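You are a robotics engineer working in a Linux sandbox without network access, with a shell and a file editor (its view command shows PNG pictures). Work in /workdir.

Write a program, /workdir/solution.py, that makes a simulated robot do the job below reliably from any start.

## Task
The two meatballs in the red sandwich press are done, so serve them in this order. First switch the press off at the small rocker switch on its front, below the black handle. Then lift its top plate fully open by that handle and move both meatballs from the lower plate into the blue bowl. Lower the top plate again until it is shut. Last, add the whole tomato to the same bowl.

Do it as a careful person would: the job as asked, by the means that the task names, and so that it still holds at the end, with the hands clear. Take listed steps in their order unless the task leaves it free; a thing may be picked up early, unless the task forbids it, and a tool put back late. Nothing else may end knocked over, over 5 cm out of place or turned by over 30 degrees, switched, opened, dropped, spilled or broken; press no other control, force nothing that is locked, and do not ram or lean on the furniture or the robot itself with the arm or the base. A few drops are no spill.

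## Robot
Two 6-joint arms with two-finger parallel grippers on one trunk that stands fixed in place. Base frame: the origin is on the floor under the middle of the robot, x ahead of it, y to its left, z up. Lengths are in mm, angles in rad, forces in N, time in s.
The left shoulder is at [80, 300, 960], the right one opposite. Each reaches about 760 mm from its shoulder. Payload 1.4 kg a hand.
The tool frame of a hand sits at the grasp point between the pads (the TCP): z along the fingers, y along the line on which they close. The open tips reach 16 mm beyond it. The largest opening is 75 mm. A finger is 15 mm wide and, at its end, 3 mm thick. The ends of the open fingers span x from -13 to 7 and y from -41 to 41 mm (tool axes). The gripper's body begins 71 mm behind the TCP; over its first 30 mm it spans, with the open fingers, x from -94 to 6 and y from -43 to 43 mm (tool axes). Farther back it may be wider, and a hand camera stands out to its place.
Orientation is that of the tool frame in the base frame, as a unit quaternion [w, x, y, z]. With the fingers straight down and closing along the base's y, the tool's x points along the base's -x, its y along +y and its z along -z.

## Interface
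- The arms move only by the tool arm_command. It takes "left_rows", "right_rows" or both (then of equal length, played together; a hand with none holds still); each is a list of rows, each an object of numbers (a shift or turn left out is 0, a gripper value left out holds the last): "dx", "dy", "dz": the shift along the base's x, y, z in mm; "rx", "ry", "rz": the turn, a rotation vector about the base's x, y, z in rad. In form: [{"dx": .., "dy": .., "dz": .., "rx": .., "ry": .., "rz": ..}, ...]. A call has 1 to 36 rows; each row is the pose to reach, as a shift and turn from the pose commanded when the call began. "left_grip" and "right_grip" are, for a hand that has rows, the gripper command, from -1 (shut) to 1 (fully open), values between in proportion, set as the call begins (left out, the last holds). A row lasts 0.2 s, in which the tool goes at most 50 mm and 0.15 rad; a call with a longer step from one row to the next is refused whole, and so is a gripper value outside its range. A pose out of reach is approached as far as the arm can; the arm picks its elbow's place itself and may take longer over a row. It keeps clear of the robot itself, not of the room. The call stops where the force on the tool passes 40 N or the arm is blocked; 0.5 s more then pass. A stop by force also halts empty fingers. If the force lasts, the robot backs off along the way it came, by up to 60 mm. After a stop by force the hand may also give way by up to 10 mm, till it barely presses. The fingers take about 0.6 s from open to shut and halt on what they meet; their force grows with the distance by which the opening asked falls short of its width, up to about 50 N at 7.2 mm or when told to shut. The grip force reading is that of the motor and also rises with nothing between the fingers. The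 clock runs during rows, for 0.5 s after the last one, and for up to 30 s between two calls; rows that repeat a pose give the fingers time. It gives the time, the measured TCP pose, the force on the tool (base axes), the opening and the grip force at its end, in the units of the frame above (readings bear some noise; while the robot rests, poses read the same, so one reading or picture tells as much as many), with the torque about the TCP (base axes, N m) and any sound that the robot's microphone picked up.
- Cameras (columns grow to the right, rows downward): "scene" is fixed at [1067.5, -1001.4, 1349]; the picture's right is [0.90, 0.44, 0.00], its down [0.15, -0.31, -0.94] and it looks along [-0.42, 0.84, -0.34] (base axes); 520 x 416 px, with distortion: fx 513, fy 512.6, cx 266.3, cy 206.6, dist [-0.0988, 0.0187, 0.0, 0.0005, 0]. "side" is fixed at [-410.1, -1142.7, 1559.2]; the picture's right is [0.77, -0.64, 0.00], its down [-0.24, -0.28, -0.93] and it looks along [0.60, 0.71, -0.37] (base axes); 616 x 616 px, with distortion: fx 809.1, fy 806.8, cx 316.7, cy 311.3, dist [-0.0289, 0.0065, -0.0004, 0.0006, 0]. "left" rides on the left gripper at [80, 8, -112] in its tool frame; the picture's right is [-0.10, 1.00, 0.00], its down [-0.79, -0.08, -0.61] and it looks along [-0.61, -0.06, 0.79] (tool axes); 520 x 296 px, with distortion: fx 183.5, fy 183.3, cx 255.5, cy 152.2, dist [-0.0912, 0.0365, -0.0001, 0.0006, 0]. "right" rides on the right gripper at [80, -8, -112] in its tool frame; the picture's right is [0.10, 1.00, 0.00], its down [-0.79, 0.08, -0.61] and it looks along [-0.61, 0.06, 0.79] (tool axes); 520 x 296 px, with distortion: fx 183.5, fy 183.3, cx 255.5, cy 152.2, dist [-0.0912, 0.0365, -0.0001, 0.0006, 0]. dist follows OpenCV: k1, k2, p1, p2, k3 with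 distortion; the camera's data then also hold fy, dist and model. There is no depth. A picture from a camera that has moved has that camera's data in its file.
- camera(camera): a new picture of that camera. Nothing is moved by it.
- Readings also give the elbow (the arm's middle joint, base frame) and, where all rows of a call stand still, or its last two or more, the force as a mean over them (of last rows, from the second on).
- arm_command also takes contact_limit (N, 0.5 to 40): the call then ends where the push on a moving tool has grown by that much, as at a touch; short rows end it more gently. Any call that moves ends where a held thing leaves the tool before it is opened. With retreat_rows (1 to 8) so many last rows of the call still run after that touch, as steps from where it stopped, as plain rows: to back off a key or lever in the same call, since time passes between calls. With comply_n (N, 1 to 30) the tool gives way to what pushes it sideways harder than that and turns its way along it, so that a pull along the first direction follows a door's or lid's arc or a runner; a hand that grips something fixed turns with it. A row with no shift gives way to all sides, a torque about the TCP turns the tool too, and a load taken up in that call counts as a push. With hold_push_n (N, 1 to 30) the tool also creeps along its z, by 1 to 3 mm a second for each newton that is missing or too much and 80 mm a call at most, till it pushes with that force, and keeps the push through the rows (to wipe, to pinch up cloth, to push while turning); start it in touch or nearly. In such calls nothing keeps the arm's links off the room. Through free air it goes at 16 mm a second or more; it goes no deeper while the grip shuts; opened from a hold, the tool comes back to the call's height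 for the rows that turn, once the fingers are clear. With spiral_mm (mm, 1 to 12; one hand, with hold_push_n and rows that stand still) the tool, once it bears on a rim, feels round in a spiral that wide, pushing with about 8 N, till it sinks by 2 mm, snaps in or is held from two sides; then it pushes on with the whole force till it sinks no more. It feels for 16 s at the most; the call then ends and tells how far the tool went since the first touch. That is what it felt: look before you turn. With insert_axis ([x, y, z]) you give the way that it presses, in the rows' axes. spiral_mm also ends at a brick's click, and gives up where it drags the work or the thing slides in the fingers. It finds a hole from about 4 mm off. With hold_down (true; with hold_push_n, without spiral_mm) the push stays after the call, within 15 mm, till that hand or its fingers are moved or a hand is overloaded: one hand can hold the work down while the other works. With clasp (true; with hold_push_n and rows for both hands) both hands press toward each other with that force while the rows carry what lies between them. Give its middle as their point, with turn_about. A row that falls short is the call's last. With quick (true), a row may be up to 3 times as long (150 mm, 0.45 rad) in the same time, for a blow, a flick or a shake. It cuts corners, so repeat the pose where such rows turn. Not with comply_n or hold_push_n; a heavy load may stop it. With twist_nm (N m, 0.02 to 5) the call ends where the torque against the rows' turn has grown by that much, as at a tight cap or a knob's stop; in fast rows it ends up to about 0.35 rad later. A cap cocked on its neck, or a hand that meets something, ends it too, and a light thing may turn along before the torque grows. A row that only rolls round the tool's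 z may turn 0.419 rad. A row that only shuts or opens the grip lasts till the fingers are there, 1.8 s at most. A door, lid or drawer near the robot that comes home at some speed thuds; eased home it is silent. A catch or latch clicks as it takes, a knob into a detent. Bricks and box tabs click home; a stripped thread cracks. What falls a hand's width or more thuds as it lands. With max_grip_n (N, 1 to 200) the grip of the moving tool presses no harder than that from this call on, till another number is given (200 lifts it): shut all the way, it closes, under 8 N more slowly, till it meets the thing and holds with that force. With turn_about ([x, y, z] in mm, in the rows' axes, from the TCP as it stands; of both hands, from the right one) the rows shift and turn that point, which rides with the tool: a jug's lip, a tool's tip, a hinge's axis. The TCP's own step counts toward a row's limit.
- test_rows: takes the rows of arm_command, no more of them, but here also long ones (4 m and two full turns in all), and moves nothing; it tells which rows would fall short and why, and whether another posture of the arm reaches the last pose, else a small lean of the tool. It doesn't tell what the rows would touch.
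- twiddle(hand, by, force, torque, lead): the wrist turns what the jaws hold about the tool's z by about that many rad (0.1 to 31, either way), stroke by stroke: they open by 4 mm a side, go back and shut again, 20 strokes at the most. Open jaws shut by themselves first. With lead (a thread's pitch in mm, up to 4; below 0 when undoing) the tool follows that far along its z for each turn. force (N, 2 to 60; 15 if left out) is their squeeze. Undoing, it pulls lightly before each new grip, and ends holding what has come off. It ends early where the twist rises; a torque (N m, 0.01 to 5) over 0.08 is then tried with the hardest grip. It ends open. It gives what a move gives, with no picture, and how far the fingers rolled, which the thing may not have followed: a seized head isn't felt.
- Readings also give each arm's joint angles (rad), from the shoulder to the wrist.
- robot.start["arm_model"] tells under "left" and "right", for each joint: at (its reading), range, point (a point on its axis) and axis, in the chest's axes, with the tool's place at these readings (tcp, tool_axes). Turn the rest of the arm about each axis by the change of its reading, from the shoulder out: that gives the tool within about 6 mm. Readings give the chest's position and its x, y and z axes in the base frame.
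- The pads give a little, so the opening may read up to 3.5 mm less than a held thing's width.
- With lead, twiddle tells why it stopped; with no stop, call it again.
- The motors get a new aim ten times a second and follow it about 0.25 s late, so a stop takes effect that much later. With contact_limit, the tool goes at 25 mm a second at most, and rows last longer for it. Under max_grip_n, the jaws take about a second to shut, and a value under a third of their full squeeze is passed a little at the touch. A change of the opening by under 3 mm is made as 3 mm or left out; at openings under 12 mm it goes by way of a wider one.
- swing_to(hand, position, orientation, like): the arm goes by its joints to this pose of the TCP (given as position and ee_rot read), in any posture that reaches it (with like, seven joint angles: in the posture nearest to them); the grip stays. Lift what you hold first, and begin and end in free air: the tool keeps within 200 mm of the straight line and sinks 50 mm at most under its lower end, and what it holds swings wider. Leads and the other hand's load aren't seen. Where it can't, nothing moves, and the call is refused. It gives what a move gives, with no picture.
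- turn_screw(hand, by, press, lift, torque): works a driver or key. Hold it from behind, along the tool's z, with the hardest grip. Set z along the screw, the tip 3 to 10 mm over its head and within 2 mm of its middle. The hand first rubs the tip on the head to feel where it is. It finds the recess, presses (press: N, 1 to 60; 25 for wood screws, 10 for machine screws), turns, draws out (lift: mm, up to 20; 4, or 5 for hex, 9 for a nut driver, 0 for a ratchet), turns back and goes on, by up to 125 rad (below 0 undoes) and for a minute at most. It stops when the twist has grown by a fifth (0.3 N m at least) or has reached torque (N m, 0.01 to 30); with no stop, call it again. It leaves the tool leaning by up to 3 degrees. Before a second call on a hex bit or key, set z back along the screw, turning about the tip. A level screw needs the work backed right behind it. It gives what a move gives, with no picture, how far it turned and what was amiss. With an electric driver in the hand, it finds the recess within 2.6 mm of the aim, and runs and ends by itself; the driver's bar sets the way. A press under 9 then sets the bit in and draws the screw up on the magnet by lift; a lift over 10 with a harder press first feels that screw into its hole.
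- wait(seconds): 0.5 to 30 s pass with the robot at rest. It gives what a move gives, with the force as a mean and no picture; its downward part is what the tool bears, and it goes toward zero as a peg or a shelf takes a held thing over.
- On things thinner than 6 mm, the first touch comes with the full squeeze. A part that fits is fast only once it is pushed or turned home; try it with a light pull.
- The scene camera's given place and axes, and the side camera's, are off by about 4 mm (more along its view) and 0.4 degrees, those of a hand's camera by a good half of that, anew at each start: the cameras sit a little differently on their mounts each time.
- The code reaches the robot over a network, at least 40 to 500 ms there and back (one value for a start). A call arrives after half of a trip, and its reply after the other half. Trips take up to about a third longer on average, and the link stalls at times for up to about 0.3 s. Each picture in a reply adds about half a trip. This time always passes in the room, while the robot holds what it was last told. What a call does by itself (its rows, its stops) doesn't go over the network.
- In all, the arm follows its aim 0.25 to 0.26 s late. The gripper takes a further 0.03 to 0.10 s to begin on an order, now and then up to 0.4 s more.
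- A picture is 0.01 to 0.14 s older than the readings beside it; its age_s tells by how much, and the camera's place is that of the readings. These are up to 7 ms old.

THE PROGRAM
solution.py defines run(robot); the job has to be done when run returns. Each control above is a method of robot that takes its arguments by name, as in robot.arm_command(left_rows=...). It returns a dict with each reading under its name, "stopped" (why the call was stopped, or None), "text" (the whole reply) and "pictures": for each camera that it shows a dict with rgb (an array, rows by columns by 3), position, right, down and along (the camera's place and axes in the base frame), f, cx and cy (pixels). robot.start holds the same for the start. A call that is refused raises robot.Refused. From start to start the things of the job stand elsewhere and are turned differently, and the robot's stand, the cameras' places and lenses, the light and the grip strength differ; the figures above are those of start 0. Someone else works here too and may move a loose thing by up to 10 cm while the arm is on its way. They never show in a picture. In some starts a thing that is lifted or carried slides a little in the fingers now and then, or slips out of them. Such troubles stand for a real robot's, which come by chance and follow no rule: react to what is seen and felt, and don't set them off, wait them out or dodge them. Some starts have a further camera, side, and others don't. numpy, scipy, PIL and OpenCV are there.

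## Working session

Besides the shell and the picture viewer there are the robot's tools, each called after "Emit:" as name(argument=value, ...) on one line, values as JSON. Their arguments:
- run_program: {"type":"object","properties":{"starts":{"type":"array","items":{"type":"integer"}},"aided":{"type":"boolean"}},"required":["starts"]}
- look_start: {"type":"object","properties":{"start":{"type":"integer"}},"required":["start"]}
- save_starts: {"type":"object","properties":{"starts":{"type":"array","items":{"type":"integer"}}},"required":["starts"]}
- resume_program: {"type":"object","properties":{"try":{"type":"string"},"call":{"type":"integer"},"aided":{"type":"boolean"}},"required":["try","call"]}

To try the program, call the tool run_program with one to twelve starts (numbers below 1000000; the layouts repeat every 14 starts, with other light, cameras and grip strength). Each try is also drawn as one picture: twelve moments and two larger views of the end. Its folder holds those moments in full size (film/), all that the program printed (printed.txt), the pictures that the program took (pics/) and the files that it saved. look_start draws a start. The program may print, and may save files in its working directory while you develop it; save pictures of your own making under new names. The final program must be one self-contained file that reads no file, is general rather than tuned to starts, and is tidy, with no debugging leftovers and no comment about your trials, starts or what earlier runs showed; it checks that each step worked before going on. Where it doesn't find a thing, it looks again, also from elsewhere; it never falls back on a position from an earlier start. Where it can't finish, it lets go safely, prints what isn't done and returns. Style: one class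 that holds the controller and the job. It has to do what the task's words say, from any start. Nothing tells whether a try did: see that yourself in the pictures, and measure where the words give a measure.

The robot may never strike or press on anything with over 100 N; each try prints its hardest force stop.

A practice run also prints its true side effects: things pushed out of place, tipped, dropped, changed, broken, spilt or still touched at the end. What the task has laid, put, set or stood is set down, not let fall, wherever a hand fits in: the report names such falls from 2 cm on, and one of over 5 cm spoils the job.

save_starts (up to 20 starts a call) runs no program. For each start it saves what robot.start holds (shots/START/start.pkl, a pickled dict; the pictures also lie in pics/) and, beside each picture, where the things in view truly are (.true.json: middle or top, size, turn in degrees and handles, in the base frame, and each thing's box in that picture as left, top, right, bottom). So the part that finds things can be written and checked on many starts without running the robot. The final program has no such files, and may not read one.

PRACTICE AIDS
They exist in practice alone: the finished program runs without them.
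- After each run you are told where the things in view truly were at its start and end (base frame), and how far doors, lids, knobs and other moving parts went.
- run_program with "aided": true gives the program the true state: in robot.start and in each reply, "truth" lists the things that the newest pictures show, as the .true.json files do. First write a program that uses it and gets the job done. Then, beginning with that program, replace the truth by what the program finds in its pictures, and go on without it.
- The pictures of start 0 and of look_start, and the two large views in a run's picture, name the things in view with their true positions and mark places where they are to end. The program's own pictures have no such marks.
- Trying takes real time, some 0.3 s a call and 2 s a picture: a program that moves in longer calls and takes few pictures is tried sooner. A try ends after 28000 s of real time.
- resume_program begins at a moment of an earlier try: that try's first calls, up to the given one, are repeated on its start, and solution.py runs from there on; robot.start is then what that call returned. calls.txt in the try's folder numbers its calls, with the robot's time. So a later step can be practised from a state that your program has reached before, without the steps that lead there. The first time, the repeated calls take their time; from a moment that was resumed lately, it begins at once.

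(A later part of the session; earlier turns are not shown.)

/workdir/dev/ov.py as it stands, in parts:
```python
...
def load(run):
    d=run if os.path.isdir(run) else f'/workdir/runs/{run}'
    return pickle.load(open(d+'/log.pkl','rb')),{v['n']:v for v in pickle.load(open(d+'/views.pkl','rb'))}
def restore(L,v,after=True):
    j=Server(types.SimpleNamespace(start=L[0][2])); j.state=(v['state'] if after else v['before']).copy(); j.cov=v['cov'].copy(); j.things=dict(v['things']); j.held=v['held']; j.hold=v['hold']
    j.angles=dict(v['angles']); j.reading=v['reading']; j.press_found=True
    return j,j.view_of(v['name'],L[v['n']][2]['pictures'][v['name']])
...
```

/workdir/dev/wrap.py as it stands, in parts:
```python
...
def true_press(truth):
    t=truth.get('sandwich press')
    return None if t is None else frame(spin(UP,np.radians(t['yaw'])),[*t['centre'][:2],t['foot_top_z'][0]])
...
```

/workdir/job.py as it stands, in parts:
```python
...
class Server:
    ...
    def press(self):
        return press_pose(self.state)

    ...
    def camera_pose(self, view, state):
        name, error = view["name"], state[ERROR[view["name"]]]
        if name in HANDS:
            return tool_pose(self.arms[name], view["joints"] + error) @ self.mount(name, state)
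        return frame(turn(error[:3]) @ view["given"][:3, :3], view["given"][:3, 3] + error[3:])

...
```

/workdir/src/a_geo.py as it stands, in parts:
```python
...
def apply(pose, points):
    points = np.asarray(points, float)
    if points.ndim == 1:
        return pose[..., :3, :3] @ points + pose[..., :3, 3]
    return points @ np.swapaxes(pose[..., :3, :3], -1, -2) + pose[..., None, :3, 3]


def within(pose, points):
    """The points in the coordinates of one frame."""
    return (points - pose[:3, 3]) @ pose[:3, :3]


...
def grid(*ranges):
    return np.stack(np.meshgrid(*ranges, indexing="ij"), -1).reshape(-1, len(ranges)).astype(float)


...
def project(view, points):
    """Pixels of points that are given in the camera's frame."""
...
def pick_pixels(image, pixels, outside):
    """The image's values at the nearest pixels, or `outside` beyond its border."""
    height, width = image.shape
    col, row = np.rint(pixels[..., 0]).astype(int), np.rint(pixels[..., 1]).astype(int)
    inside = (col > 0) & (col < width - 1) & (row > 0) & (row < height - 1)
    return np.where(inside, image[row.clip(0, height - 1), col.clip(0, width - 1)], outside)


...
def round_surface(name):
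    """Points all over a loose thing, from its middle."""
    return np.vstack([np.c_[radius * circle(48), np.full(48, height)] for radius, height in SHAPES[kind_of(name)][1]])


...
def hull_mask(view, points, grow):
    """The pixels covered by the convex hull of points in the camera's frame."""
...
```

View /workdir/v/ov.png

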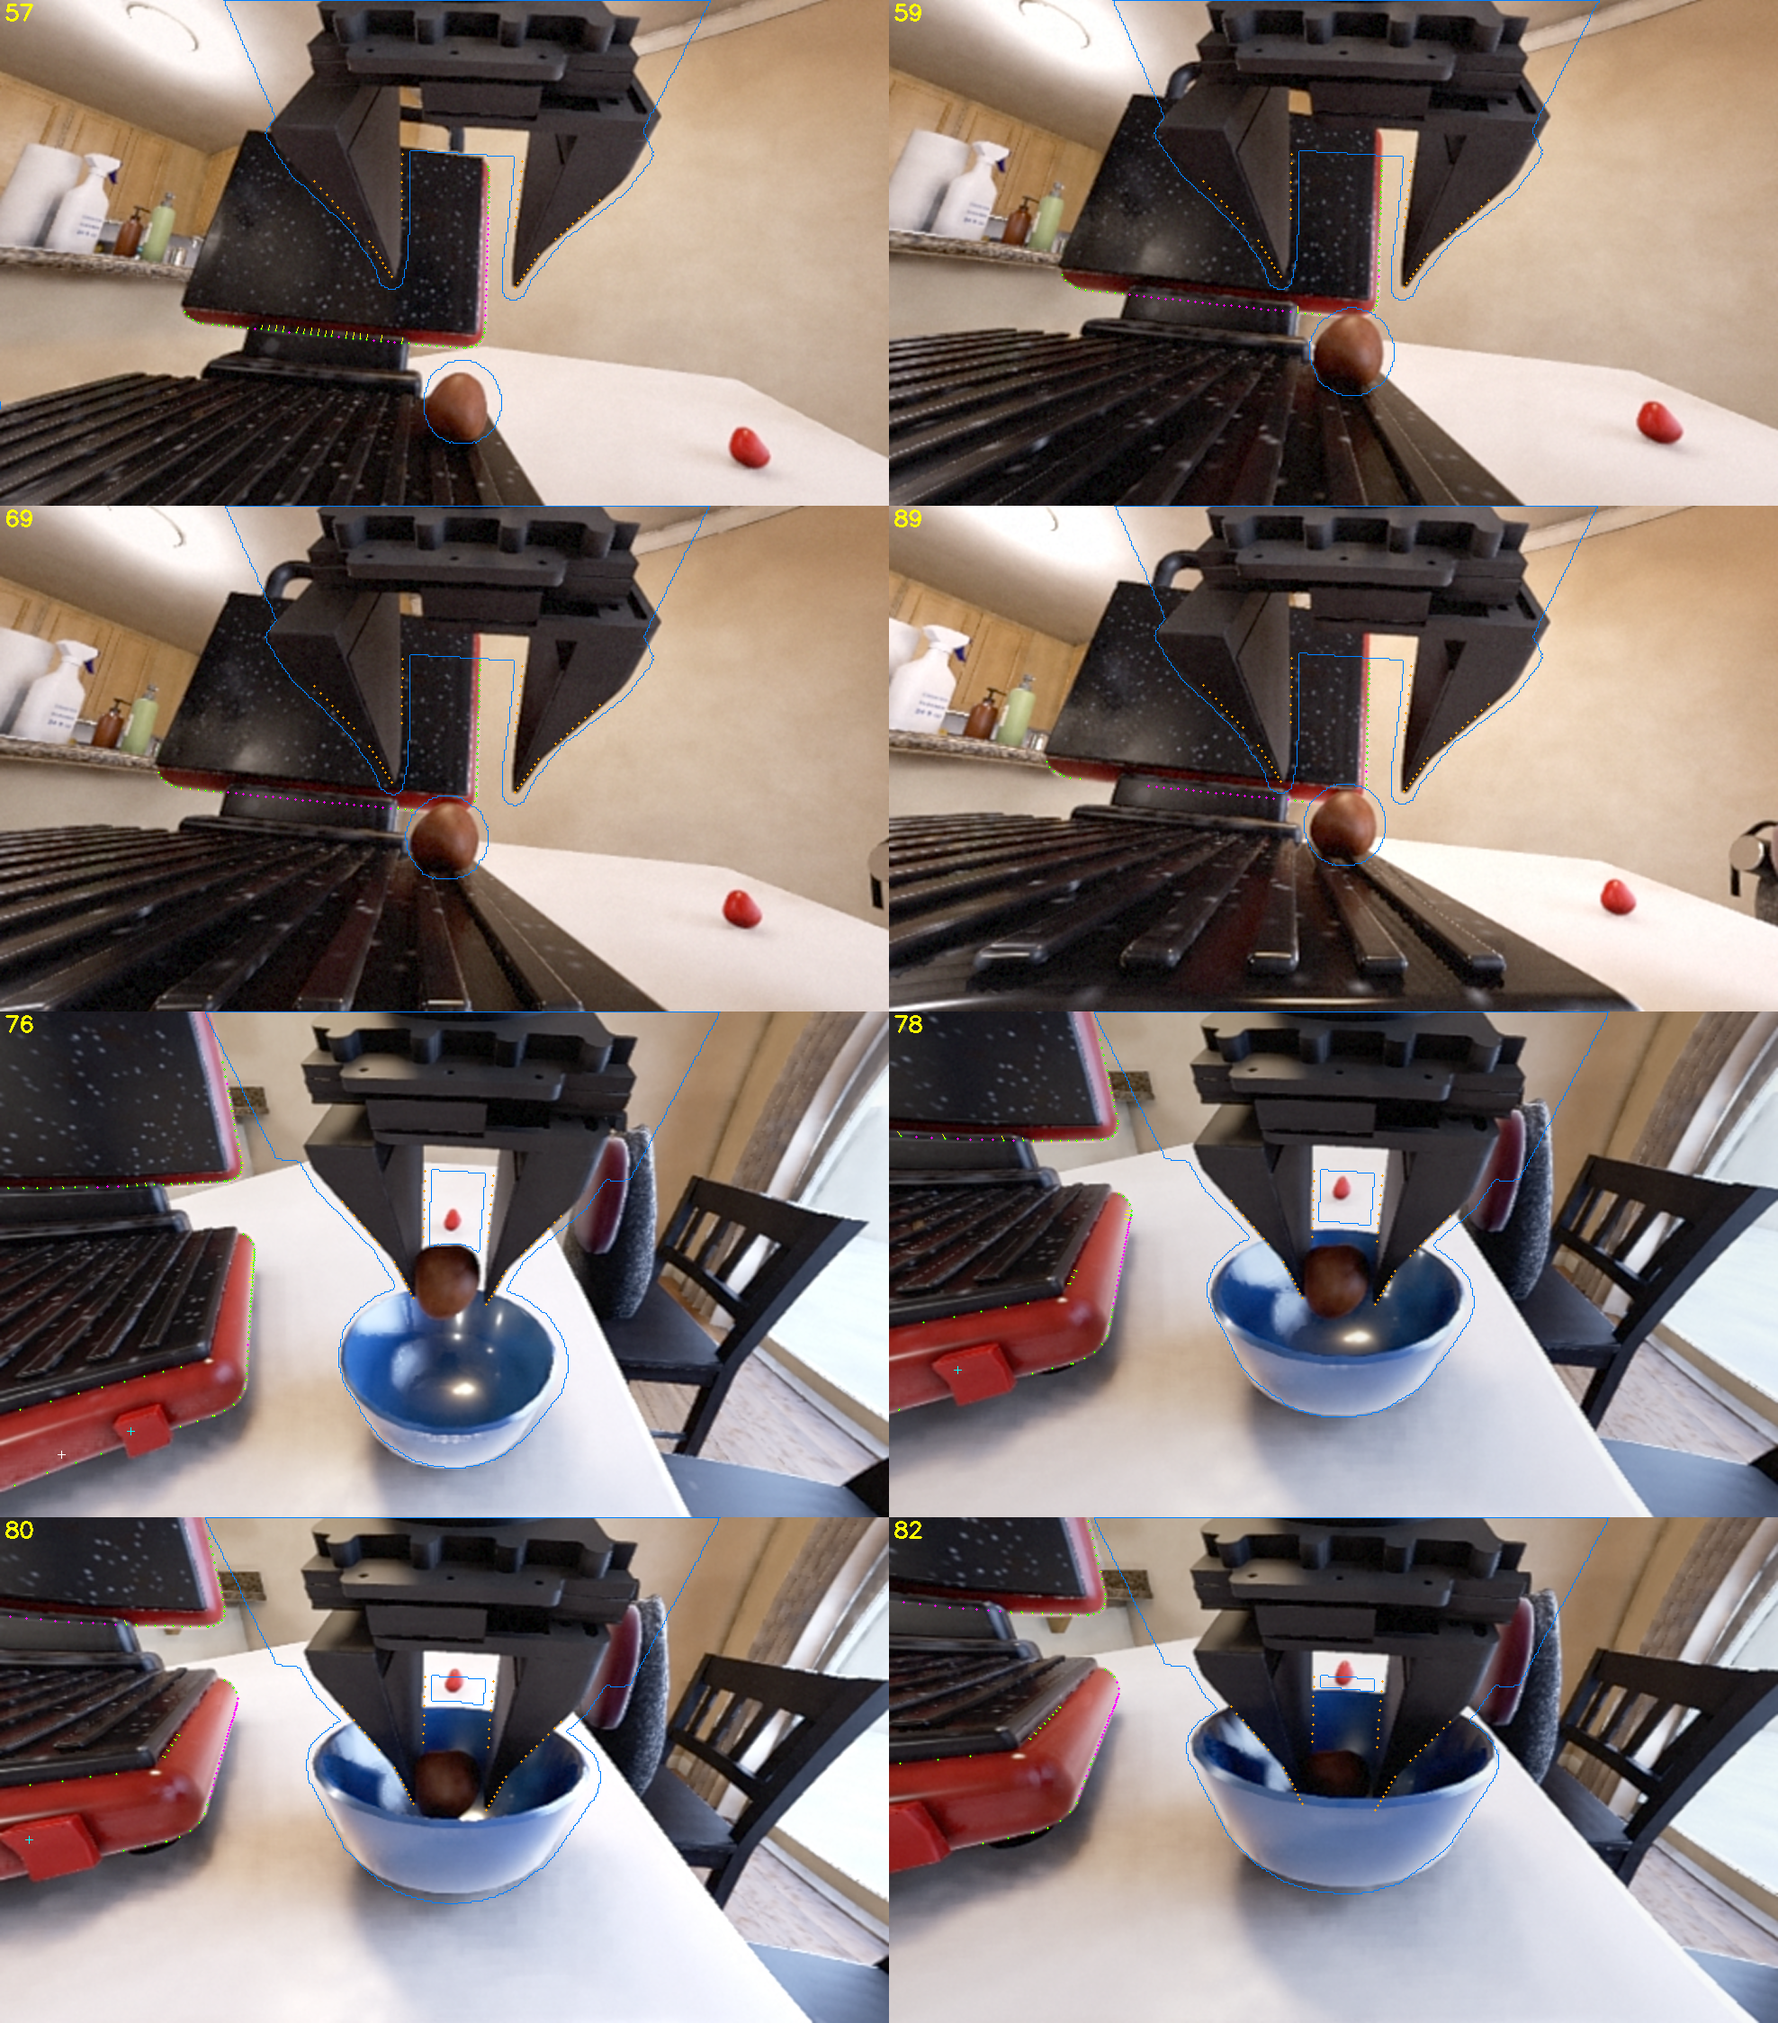

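```bash
cd /workdir/dev; cat > stat.py.txt <<'E'
E
rm stat.py.txt; cat > cst.py <<'E'
from ov import *
from wrap import true_press
def wb(rgb):
    image = rgb.astype(np.float32); palest = image.min(2)
    white = image[palest >= np.percentile(palest, 85)].mean(0)
    return image * np.clip(white.mean() / white, 0.8, 1.25)
for run in sys.argv[1:]:
    L,V=load(run); tr={}; acc={}
    for i,(n,k,o) in enumerate(L):
        for t in o.get('truth',[]): tr[t['name']]=t
        if i in V and V[i]['aligned'] and V[i]['name']!='left':
            j,view=restore(L,V[i]); P=true_press(tr); cam=j.camera_pose(view,j.state); im=wb(view['rgb'])
            for t in o['truth']:
                if t['name'] in('meatball','tomato','strawberry'):
                    if t['name']=='meatball' and tr['sandwich press plate']['now']<95: continue
                    c=apply(j.press(),within(P,np.array(t['centre']))); s={'meatball':.65,'tomato':.7,'strawberry':.4}[t['name']]
                    m=hull_mask(view,within(cam,c+s*round_surface('tomato' if t['name']=='tomato' else 'meatball')),0)&~view['robot']
                    key=t['name']+(' bowl' if t['name']=='meatball' and t['centre'][2]<790 else '')+' '+('hand' if view['name']=='right' else 'fixed')
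                    px=im[m]; px=px[px[:,0]>px[:,2]]
                    if len(px): acc.setdefault(key,[]).append(px[np.random.randint(len(px),size=100)])
            c=apply(j.press(),grid(np.arange(-120,60,5),[-130],(22,26,30))); p=project(view,within(cam,c)); ok=~pick_pixels(view['robot'],p,True)
            px=np.stack([pick_pixels(im[...,q],p,0) for q in range(3)],-1)[ok]
            if view['name']=='right' and len(px): acc.setdefault('press',[]).append(px)
    print(run)
    for k in sorted(acc):
        r,g,b=np.vstack(acc[k]).T; q=(5,25,50,75,95)
        print(f'  {k:22s} r',np.percentile(r,q).round(),'(r-g)/(r+25)',np.percentile((r-g)/(r+25),q),'(g-b)/(r+25)',np.percentile((g-b)/(r+25),q))
E
python cst.py 005_start8 005_start2 007_start4 007_start8; python - <<'E'
import pickle
L=pickle.load(open('/workdir/runs/007_start4/log.pkl','rb'))
print({k:v for k,v in L[20][2].items() if k not in('pictures','truth')}); print(L[191][2]['text'][-600:])
E
```

```text
005_start8
  meatball fixed         r [ 71.  85.  96. 110. 126.] (r-g)/(r+25) [0.3 0.3 0.4 0.4 0.4] (g-b)/(r+25) [0.1 0.1 0.1 0.2 0.2]
  meatball hand          r [ 66.  99. 120. 138. 161.] (r-g)/(r+25) [0.3 0.3 0.4 0.4 0.4] (g-b)/(r+25) [0.1 0.1 0.1 0.1 0.2]
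  press                  r [ 92. 108. 128. 140. 152.] (r-g)/(r+25) [0.4 0.6 0.6 0.6 0.6] (g-b)/(r+25) [-0.  0.  0.  0.  0.]
  strawberry fixed       r [166. 192. 199. 204. 211.] (r-g)/(r+25) [0.6 0.7 0.7 0.7 0.7] (g-b)/(r+25) [-0.  0.  0.  0.  0.]
  tomato fixed           r [ 43. 110. 149. 174. 197.] (r-g)/(r+25) [0.3 0.6 0.6 0.7 0.8] (g-b)/(r+25) [0.  0.1 0.1 0.2 0.3]
  tomato hand            r [ 41. 126. 160. 183. 211.] (r-g)/(r+25) [0.  0.5 0.7 0.7 0.8] (g-b)/(r+25) [0.  0.1 0.1 0.2 0.3]
005_start2
  meatball fixed         r [ 68.  90. 107. 121. 138.] (r-g)/(r+25) [0.3 0.4 0.4 0.4 0.4] (g-b)/(r+25) [0.1 0.1 0.1 0.2 0.2]
  meatball hand          r [ 60.  88. 111. 130. 152.] (r-g)/(r+25) [0.3 0.3 0.4 0.4 0.4] (g-b)/(r+25) [0.1 0.1 0.1 0.2 0.2]
  press                  r [ 89.  98. 106. 119. 134.] (r-g)/(r+25) [0.4 0.5 0.6 0.6 0.6] (g-b)/(r+25) [-0. -0.  0.  0.  0.]
  strawberry fixed       r [206. 226. 232. 242. 252.] (r-g)/(r+25) [0.6 0.6 0.7 0.7 0.7] (g-b)/(r+25) [-0. -0. -0.  0.  0.]
  strawberry hand        r [138. 173. 194. 220. 235.] (r-g)/(r+25) [0.5 0.6 0.7 0.7 0.7] (g-b)/(r+25) [-0. -0.  0.  0.  0.]
  tomato fixed           r [ 55. 156. 195. 211. 227.] (r-g)/(r+25) [0.5 0.6 0.7 0.7 0.8] (g-b)/(r+25) [0.  0.  0.1 0.1 0.1]
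  tomato hand            r [ 38. 168. 192. 210. 231.] (r-g)/(r+25) [0.2 0.6 0.7 0.7 0.8] (g-b)/(r+25) [-0.   0.1  0.1  0.1  0.2]
007_start4
  meatball bowl fixed    r [36. 57. 72. 83. 95.] (r-g)/(r+25) [0.3 0.3 0.4 0.4 0.5] (g-b)/(r+25) [0.  0.1 0.1 0.1 0.2]
  meatball bowl hand     r [  7.  26.  46.  68. 102.] (r-g)/(r+25) [0.1 0.3 0.3 0.4 0.4] (g-b)/(r+25) [-0.1  0.   0.1  0.1  0.1]
  meatball fixed         r [ 83.  99. 109. 120. 132.] (r-g)/(r+25) [0.3 0.3 0.4 0.4 0.4] (g-b)/(r+25) [0.  0.1 0.1 0.1 0.2]
  meatball hand          r [ 49.  81.  97. 113. 137.] (r-g)/(r+25) [0.2 0.3 0.3 0.4 0.4] (g-b)/(r+25) [-0.   0.   0.1  0.1  0.2]
  press                  r [ 96. 108. 117. 130. 148.] (r-g)/(r+25) [0.4 0.5 0.6 0.6 0.6] (g-b)/(r+25) [-0. -0.  0.  0.  0.]
  strawberry fixed       r [163. 181. 195. 204. 209.] (r-g)/(r+25) [0.4 0.6 0.6 0.7 0.7] (g-b)/(r+25) [-0. -0.  0.  0.  0.]
  strawberry hand        r [145. 166. 180. 193. 219.] (r-g)/(r+25) [0.2 0.6 0.7 0.7 0.7] (g-b)/(r+25) [-0.  -0.   0.   0.   0.1]
  tomato fixed           r [ 53. 134. 174. 191. 211.] (r-g)/(r+25) [0.3 0.6 0.6 0.7 0.8] (g-b)/(r+25) [-0.   0.1  0.1  0.1  0.2]
  tomato hand            r [ 60.  98. 137. 163. 188.] (r-g)/(r+25) [0.4 0.6 0.7 0.7 0.8] (g-b)/(r+25) [-0.   0.   0.1  0.1  0.2]
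007_start8
  meatball fixed         r [ 74.  88. 101. 109. 123.] (r-g)/(r+25) [0.3 0.3 0.4 0.4 0.4] (g-b)/(r+25) [0.1 0.1 0.1 0.2 0.2]
  meatball hand          r [ 41.  86. 112. 130. 151.] (r-g)/(r+25) [0.3 0.3 0.4 0.4 0.4] (g-b)/(r+25) [0.1 0.1 0.1 0.2 0.2]
  press                  r [ 91. 123. 132. 142. 152.] (r-g)/(r+25) [0.4 0.5 0.6 0.6 0.6] (g-b)/(r+25) [-0.  0.  0.  0.  0.]
  strawberry fixed       r [154. 189. 198. 206. 211.] (r-g)/(r+25) [0.6 0.6 0.7 0.7 0.7] (g-b)/(r+25) [-0. -0.  0.  0.  0.]
  strawberry hand        r [139. 155. 169. 188. 218.] (r-g)/(r+25) [0.6 0.7 0.7 0.7 0.8] (g-b)/(r+25) [-0.  0.  0.  0.  0.]
  tomato fixed           r [ 40. 109. 152. 178. 195.] (r-g)/(r+25) [0.3 0.6 0.6 0.7 0.8] (g-b)/(r+25) [0.  0.1 0.1 0.1 0.3]
  tomato hand            r [ 47. 142. 177. 204. 229.] (r-g)/(r+25) [0.1 0.5 0.6 0.7 0.8] (g-b)/(r+25) [-0.   0.1  0.1  0.2  0.3]
{'stopped': None, 'text': "clock: 29.5\nleft_position: [398.4, 302.9, 885.3]\nleft_ee_rot: [0.003, -0.001, 1.0, 0.004]\nleft_contact_force: [1.2, 0.7, -0.2]\nleft_ft_torque: [-0.01, 0.02, 0.02]\nleft_grip_width: 75.0\nleft_finger_force: 0.1\nleft_joint angles: [-0.005, 0.466, 0.0, 1.627, 1.044, 1.578, -0.003]\nleft_elbow: [199.0, 301.0, 1196.1]\nright_position: [511.6, -0.9, 787.8]\nright_ee_rot: [0.402, 0.191, 0.758, 0.477]\nright_contact_force: [-5.9, -4.6, 4.6]\nright_ft_torque: [-0.11, -0.06, -0.01]\nright_grip_width: 0.0\nright_finger_force: 0.1\nright_joint angles: [0.468, 1.004, 0.0, 2.084, -1.292, 1.421, 1.084]\nright_elbow: [276.9, -190.9, 1101.8]\nright joints allow a turn about the tool's z of: [0.873, -3.142]\nchest position: [-0.1, -0.0, 960.2]\nchest axes: [[1.0, 0.0, 0.0001], [0.0, 1.0, 0.0001], [-0.0001, -0.0001, 1.0]]\nheard: click", 'clock': 29.5, 'left_position': [398.4, 302.9, 885.3],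 'left_ee_rot': [0.003, -0.001, 1.0, 0.004], 'left_contact_force': [1.2, 0.7, -0.2], 'left_ft_torque': [-0.01, 0.02, 0.02], 'left_grip_width': 75.0, 'left_finger_force': 0.1, 'left_joint angles': [-0.005, 0.466, 0.0, 1.627, 1.044, 1.578, -0.003], 'left_elbow': [199.0, 301.0, 1196.1], 'right_position': [511.6, -0.9, 787.8], 'right_ee_rot': [0.402, 0.191, 0.758, 0.477], 'right_contact_force': [-5.9, -4.6, 4.6], 'right_ft_torque': [-0.11, -0.06, -0.01], 'right_grip_width': 0.0, 'right_finger_force': 0.1, 'right_joint angles': [0.468, 1.004, 0.0, 2.084, -1.292, 1.421, 1.084], 'right_elbow': [276.9, -190.9, 1101.8], "right joints allow a turn about the tool's z of": [0.873, -3.142], 'chest position': [-0.1, -0.0, 960.2], 'chest axes': [[1.0, 0.0, 0.0001], [0.0, 1.0, 0.0001], [-0.0001, -0.0001, 1.0]], 'heard': 'click'}
.924, 0.055]
right_contact_force: [0.4, 0.3, 0.2]
right_ft_torque: [0.01, -0.06, -0.03]
right_grip_width: 29.5
right_finger_force: 5.7
right_joint angles: [0.305, 1.168, 0.0, 0.887, 0.679, 1.45, -0.335]
right_elbow: [311.0, -221.0, 1064.1]
right joints allow a turn about the tool's z of: [2.443, -1.745]
chest position: [0.0, 0.1, 960.2]
chest axes: [[1.0, 0.0, 0.0], [0.0, 1.0, 0.0], [0.0, 0.0, 1.0]]
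stops so far: 1, the hardest at 40 N
stopped in row 4 (right hand): the force on the tool passed its limit at 40 N (the readings are from after the stop); the commanded pose is now the measured one
```

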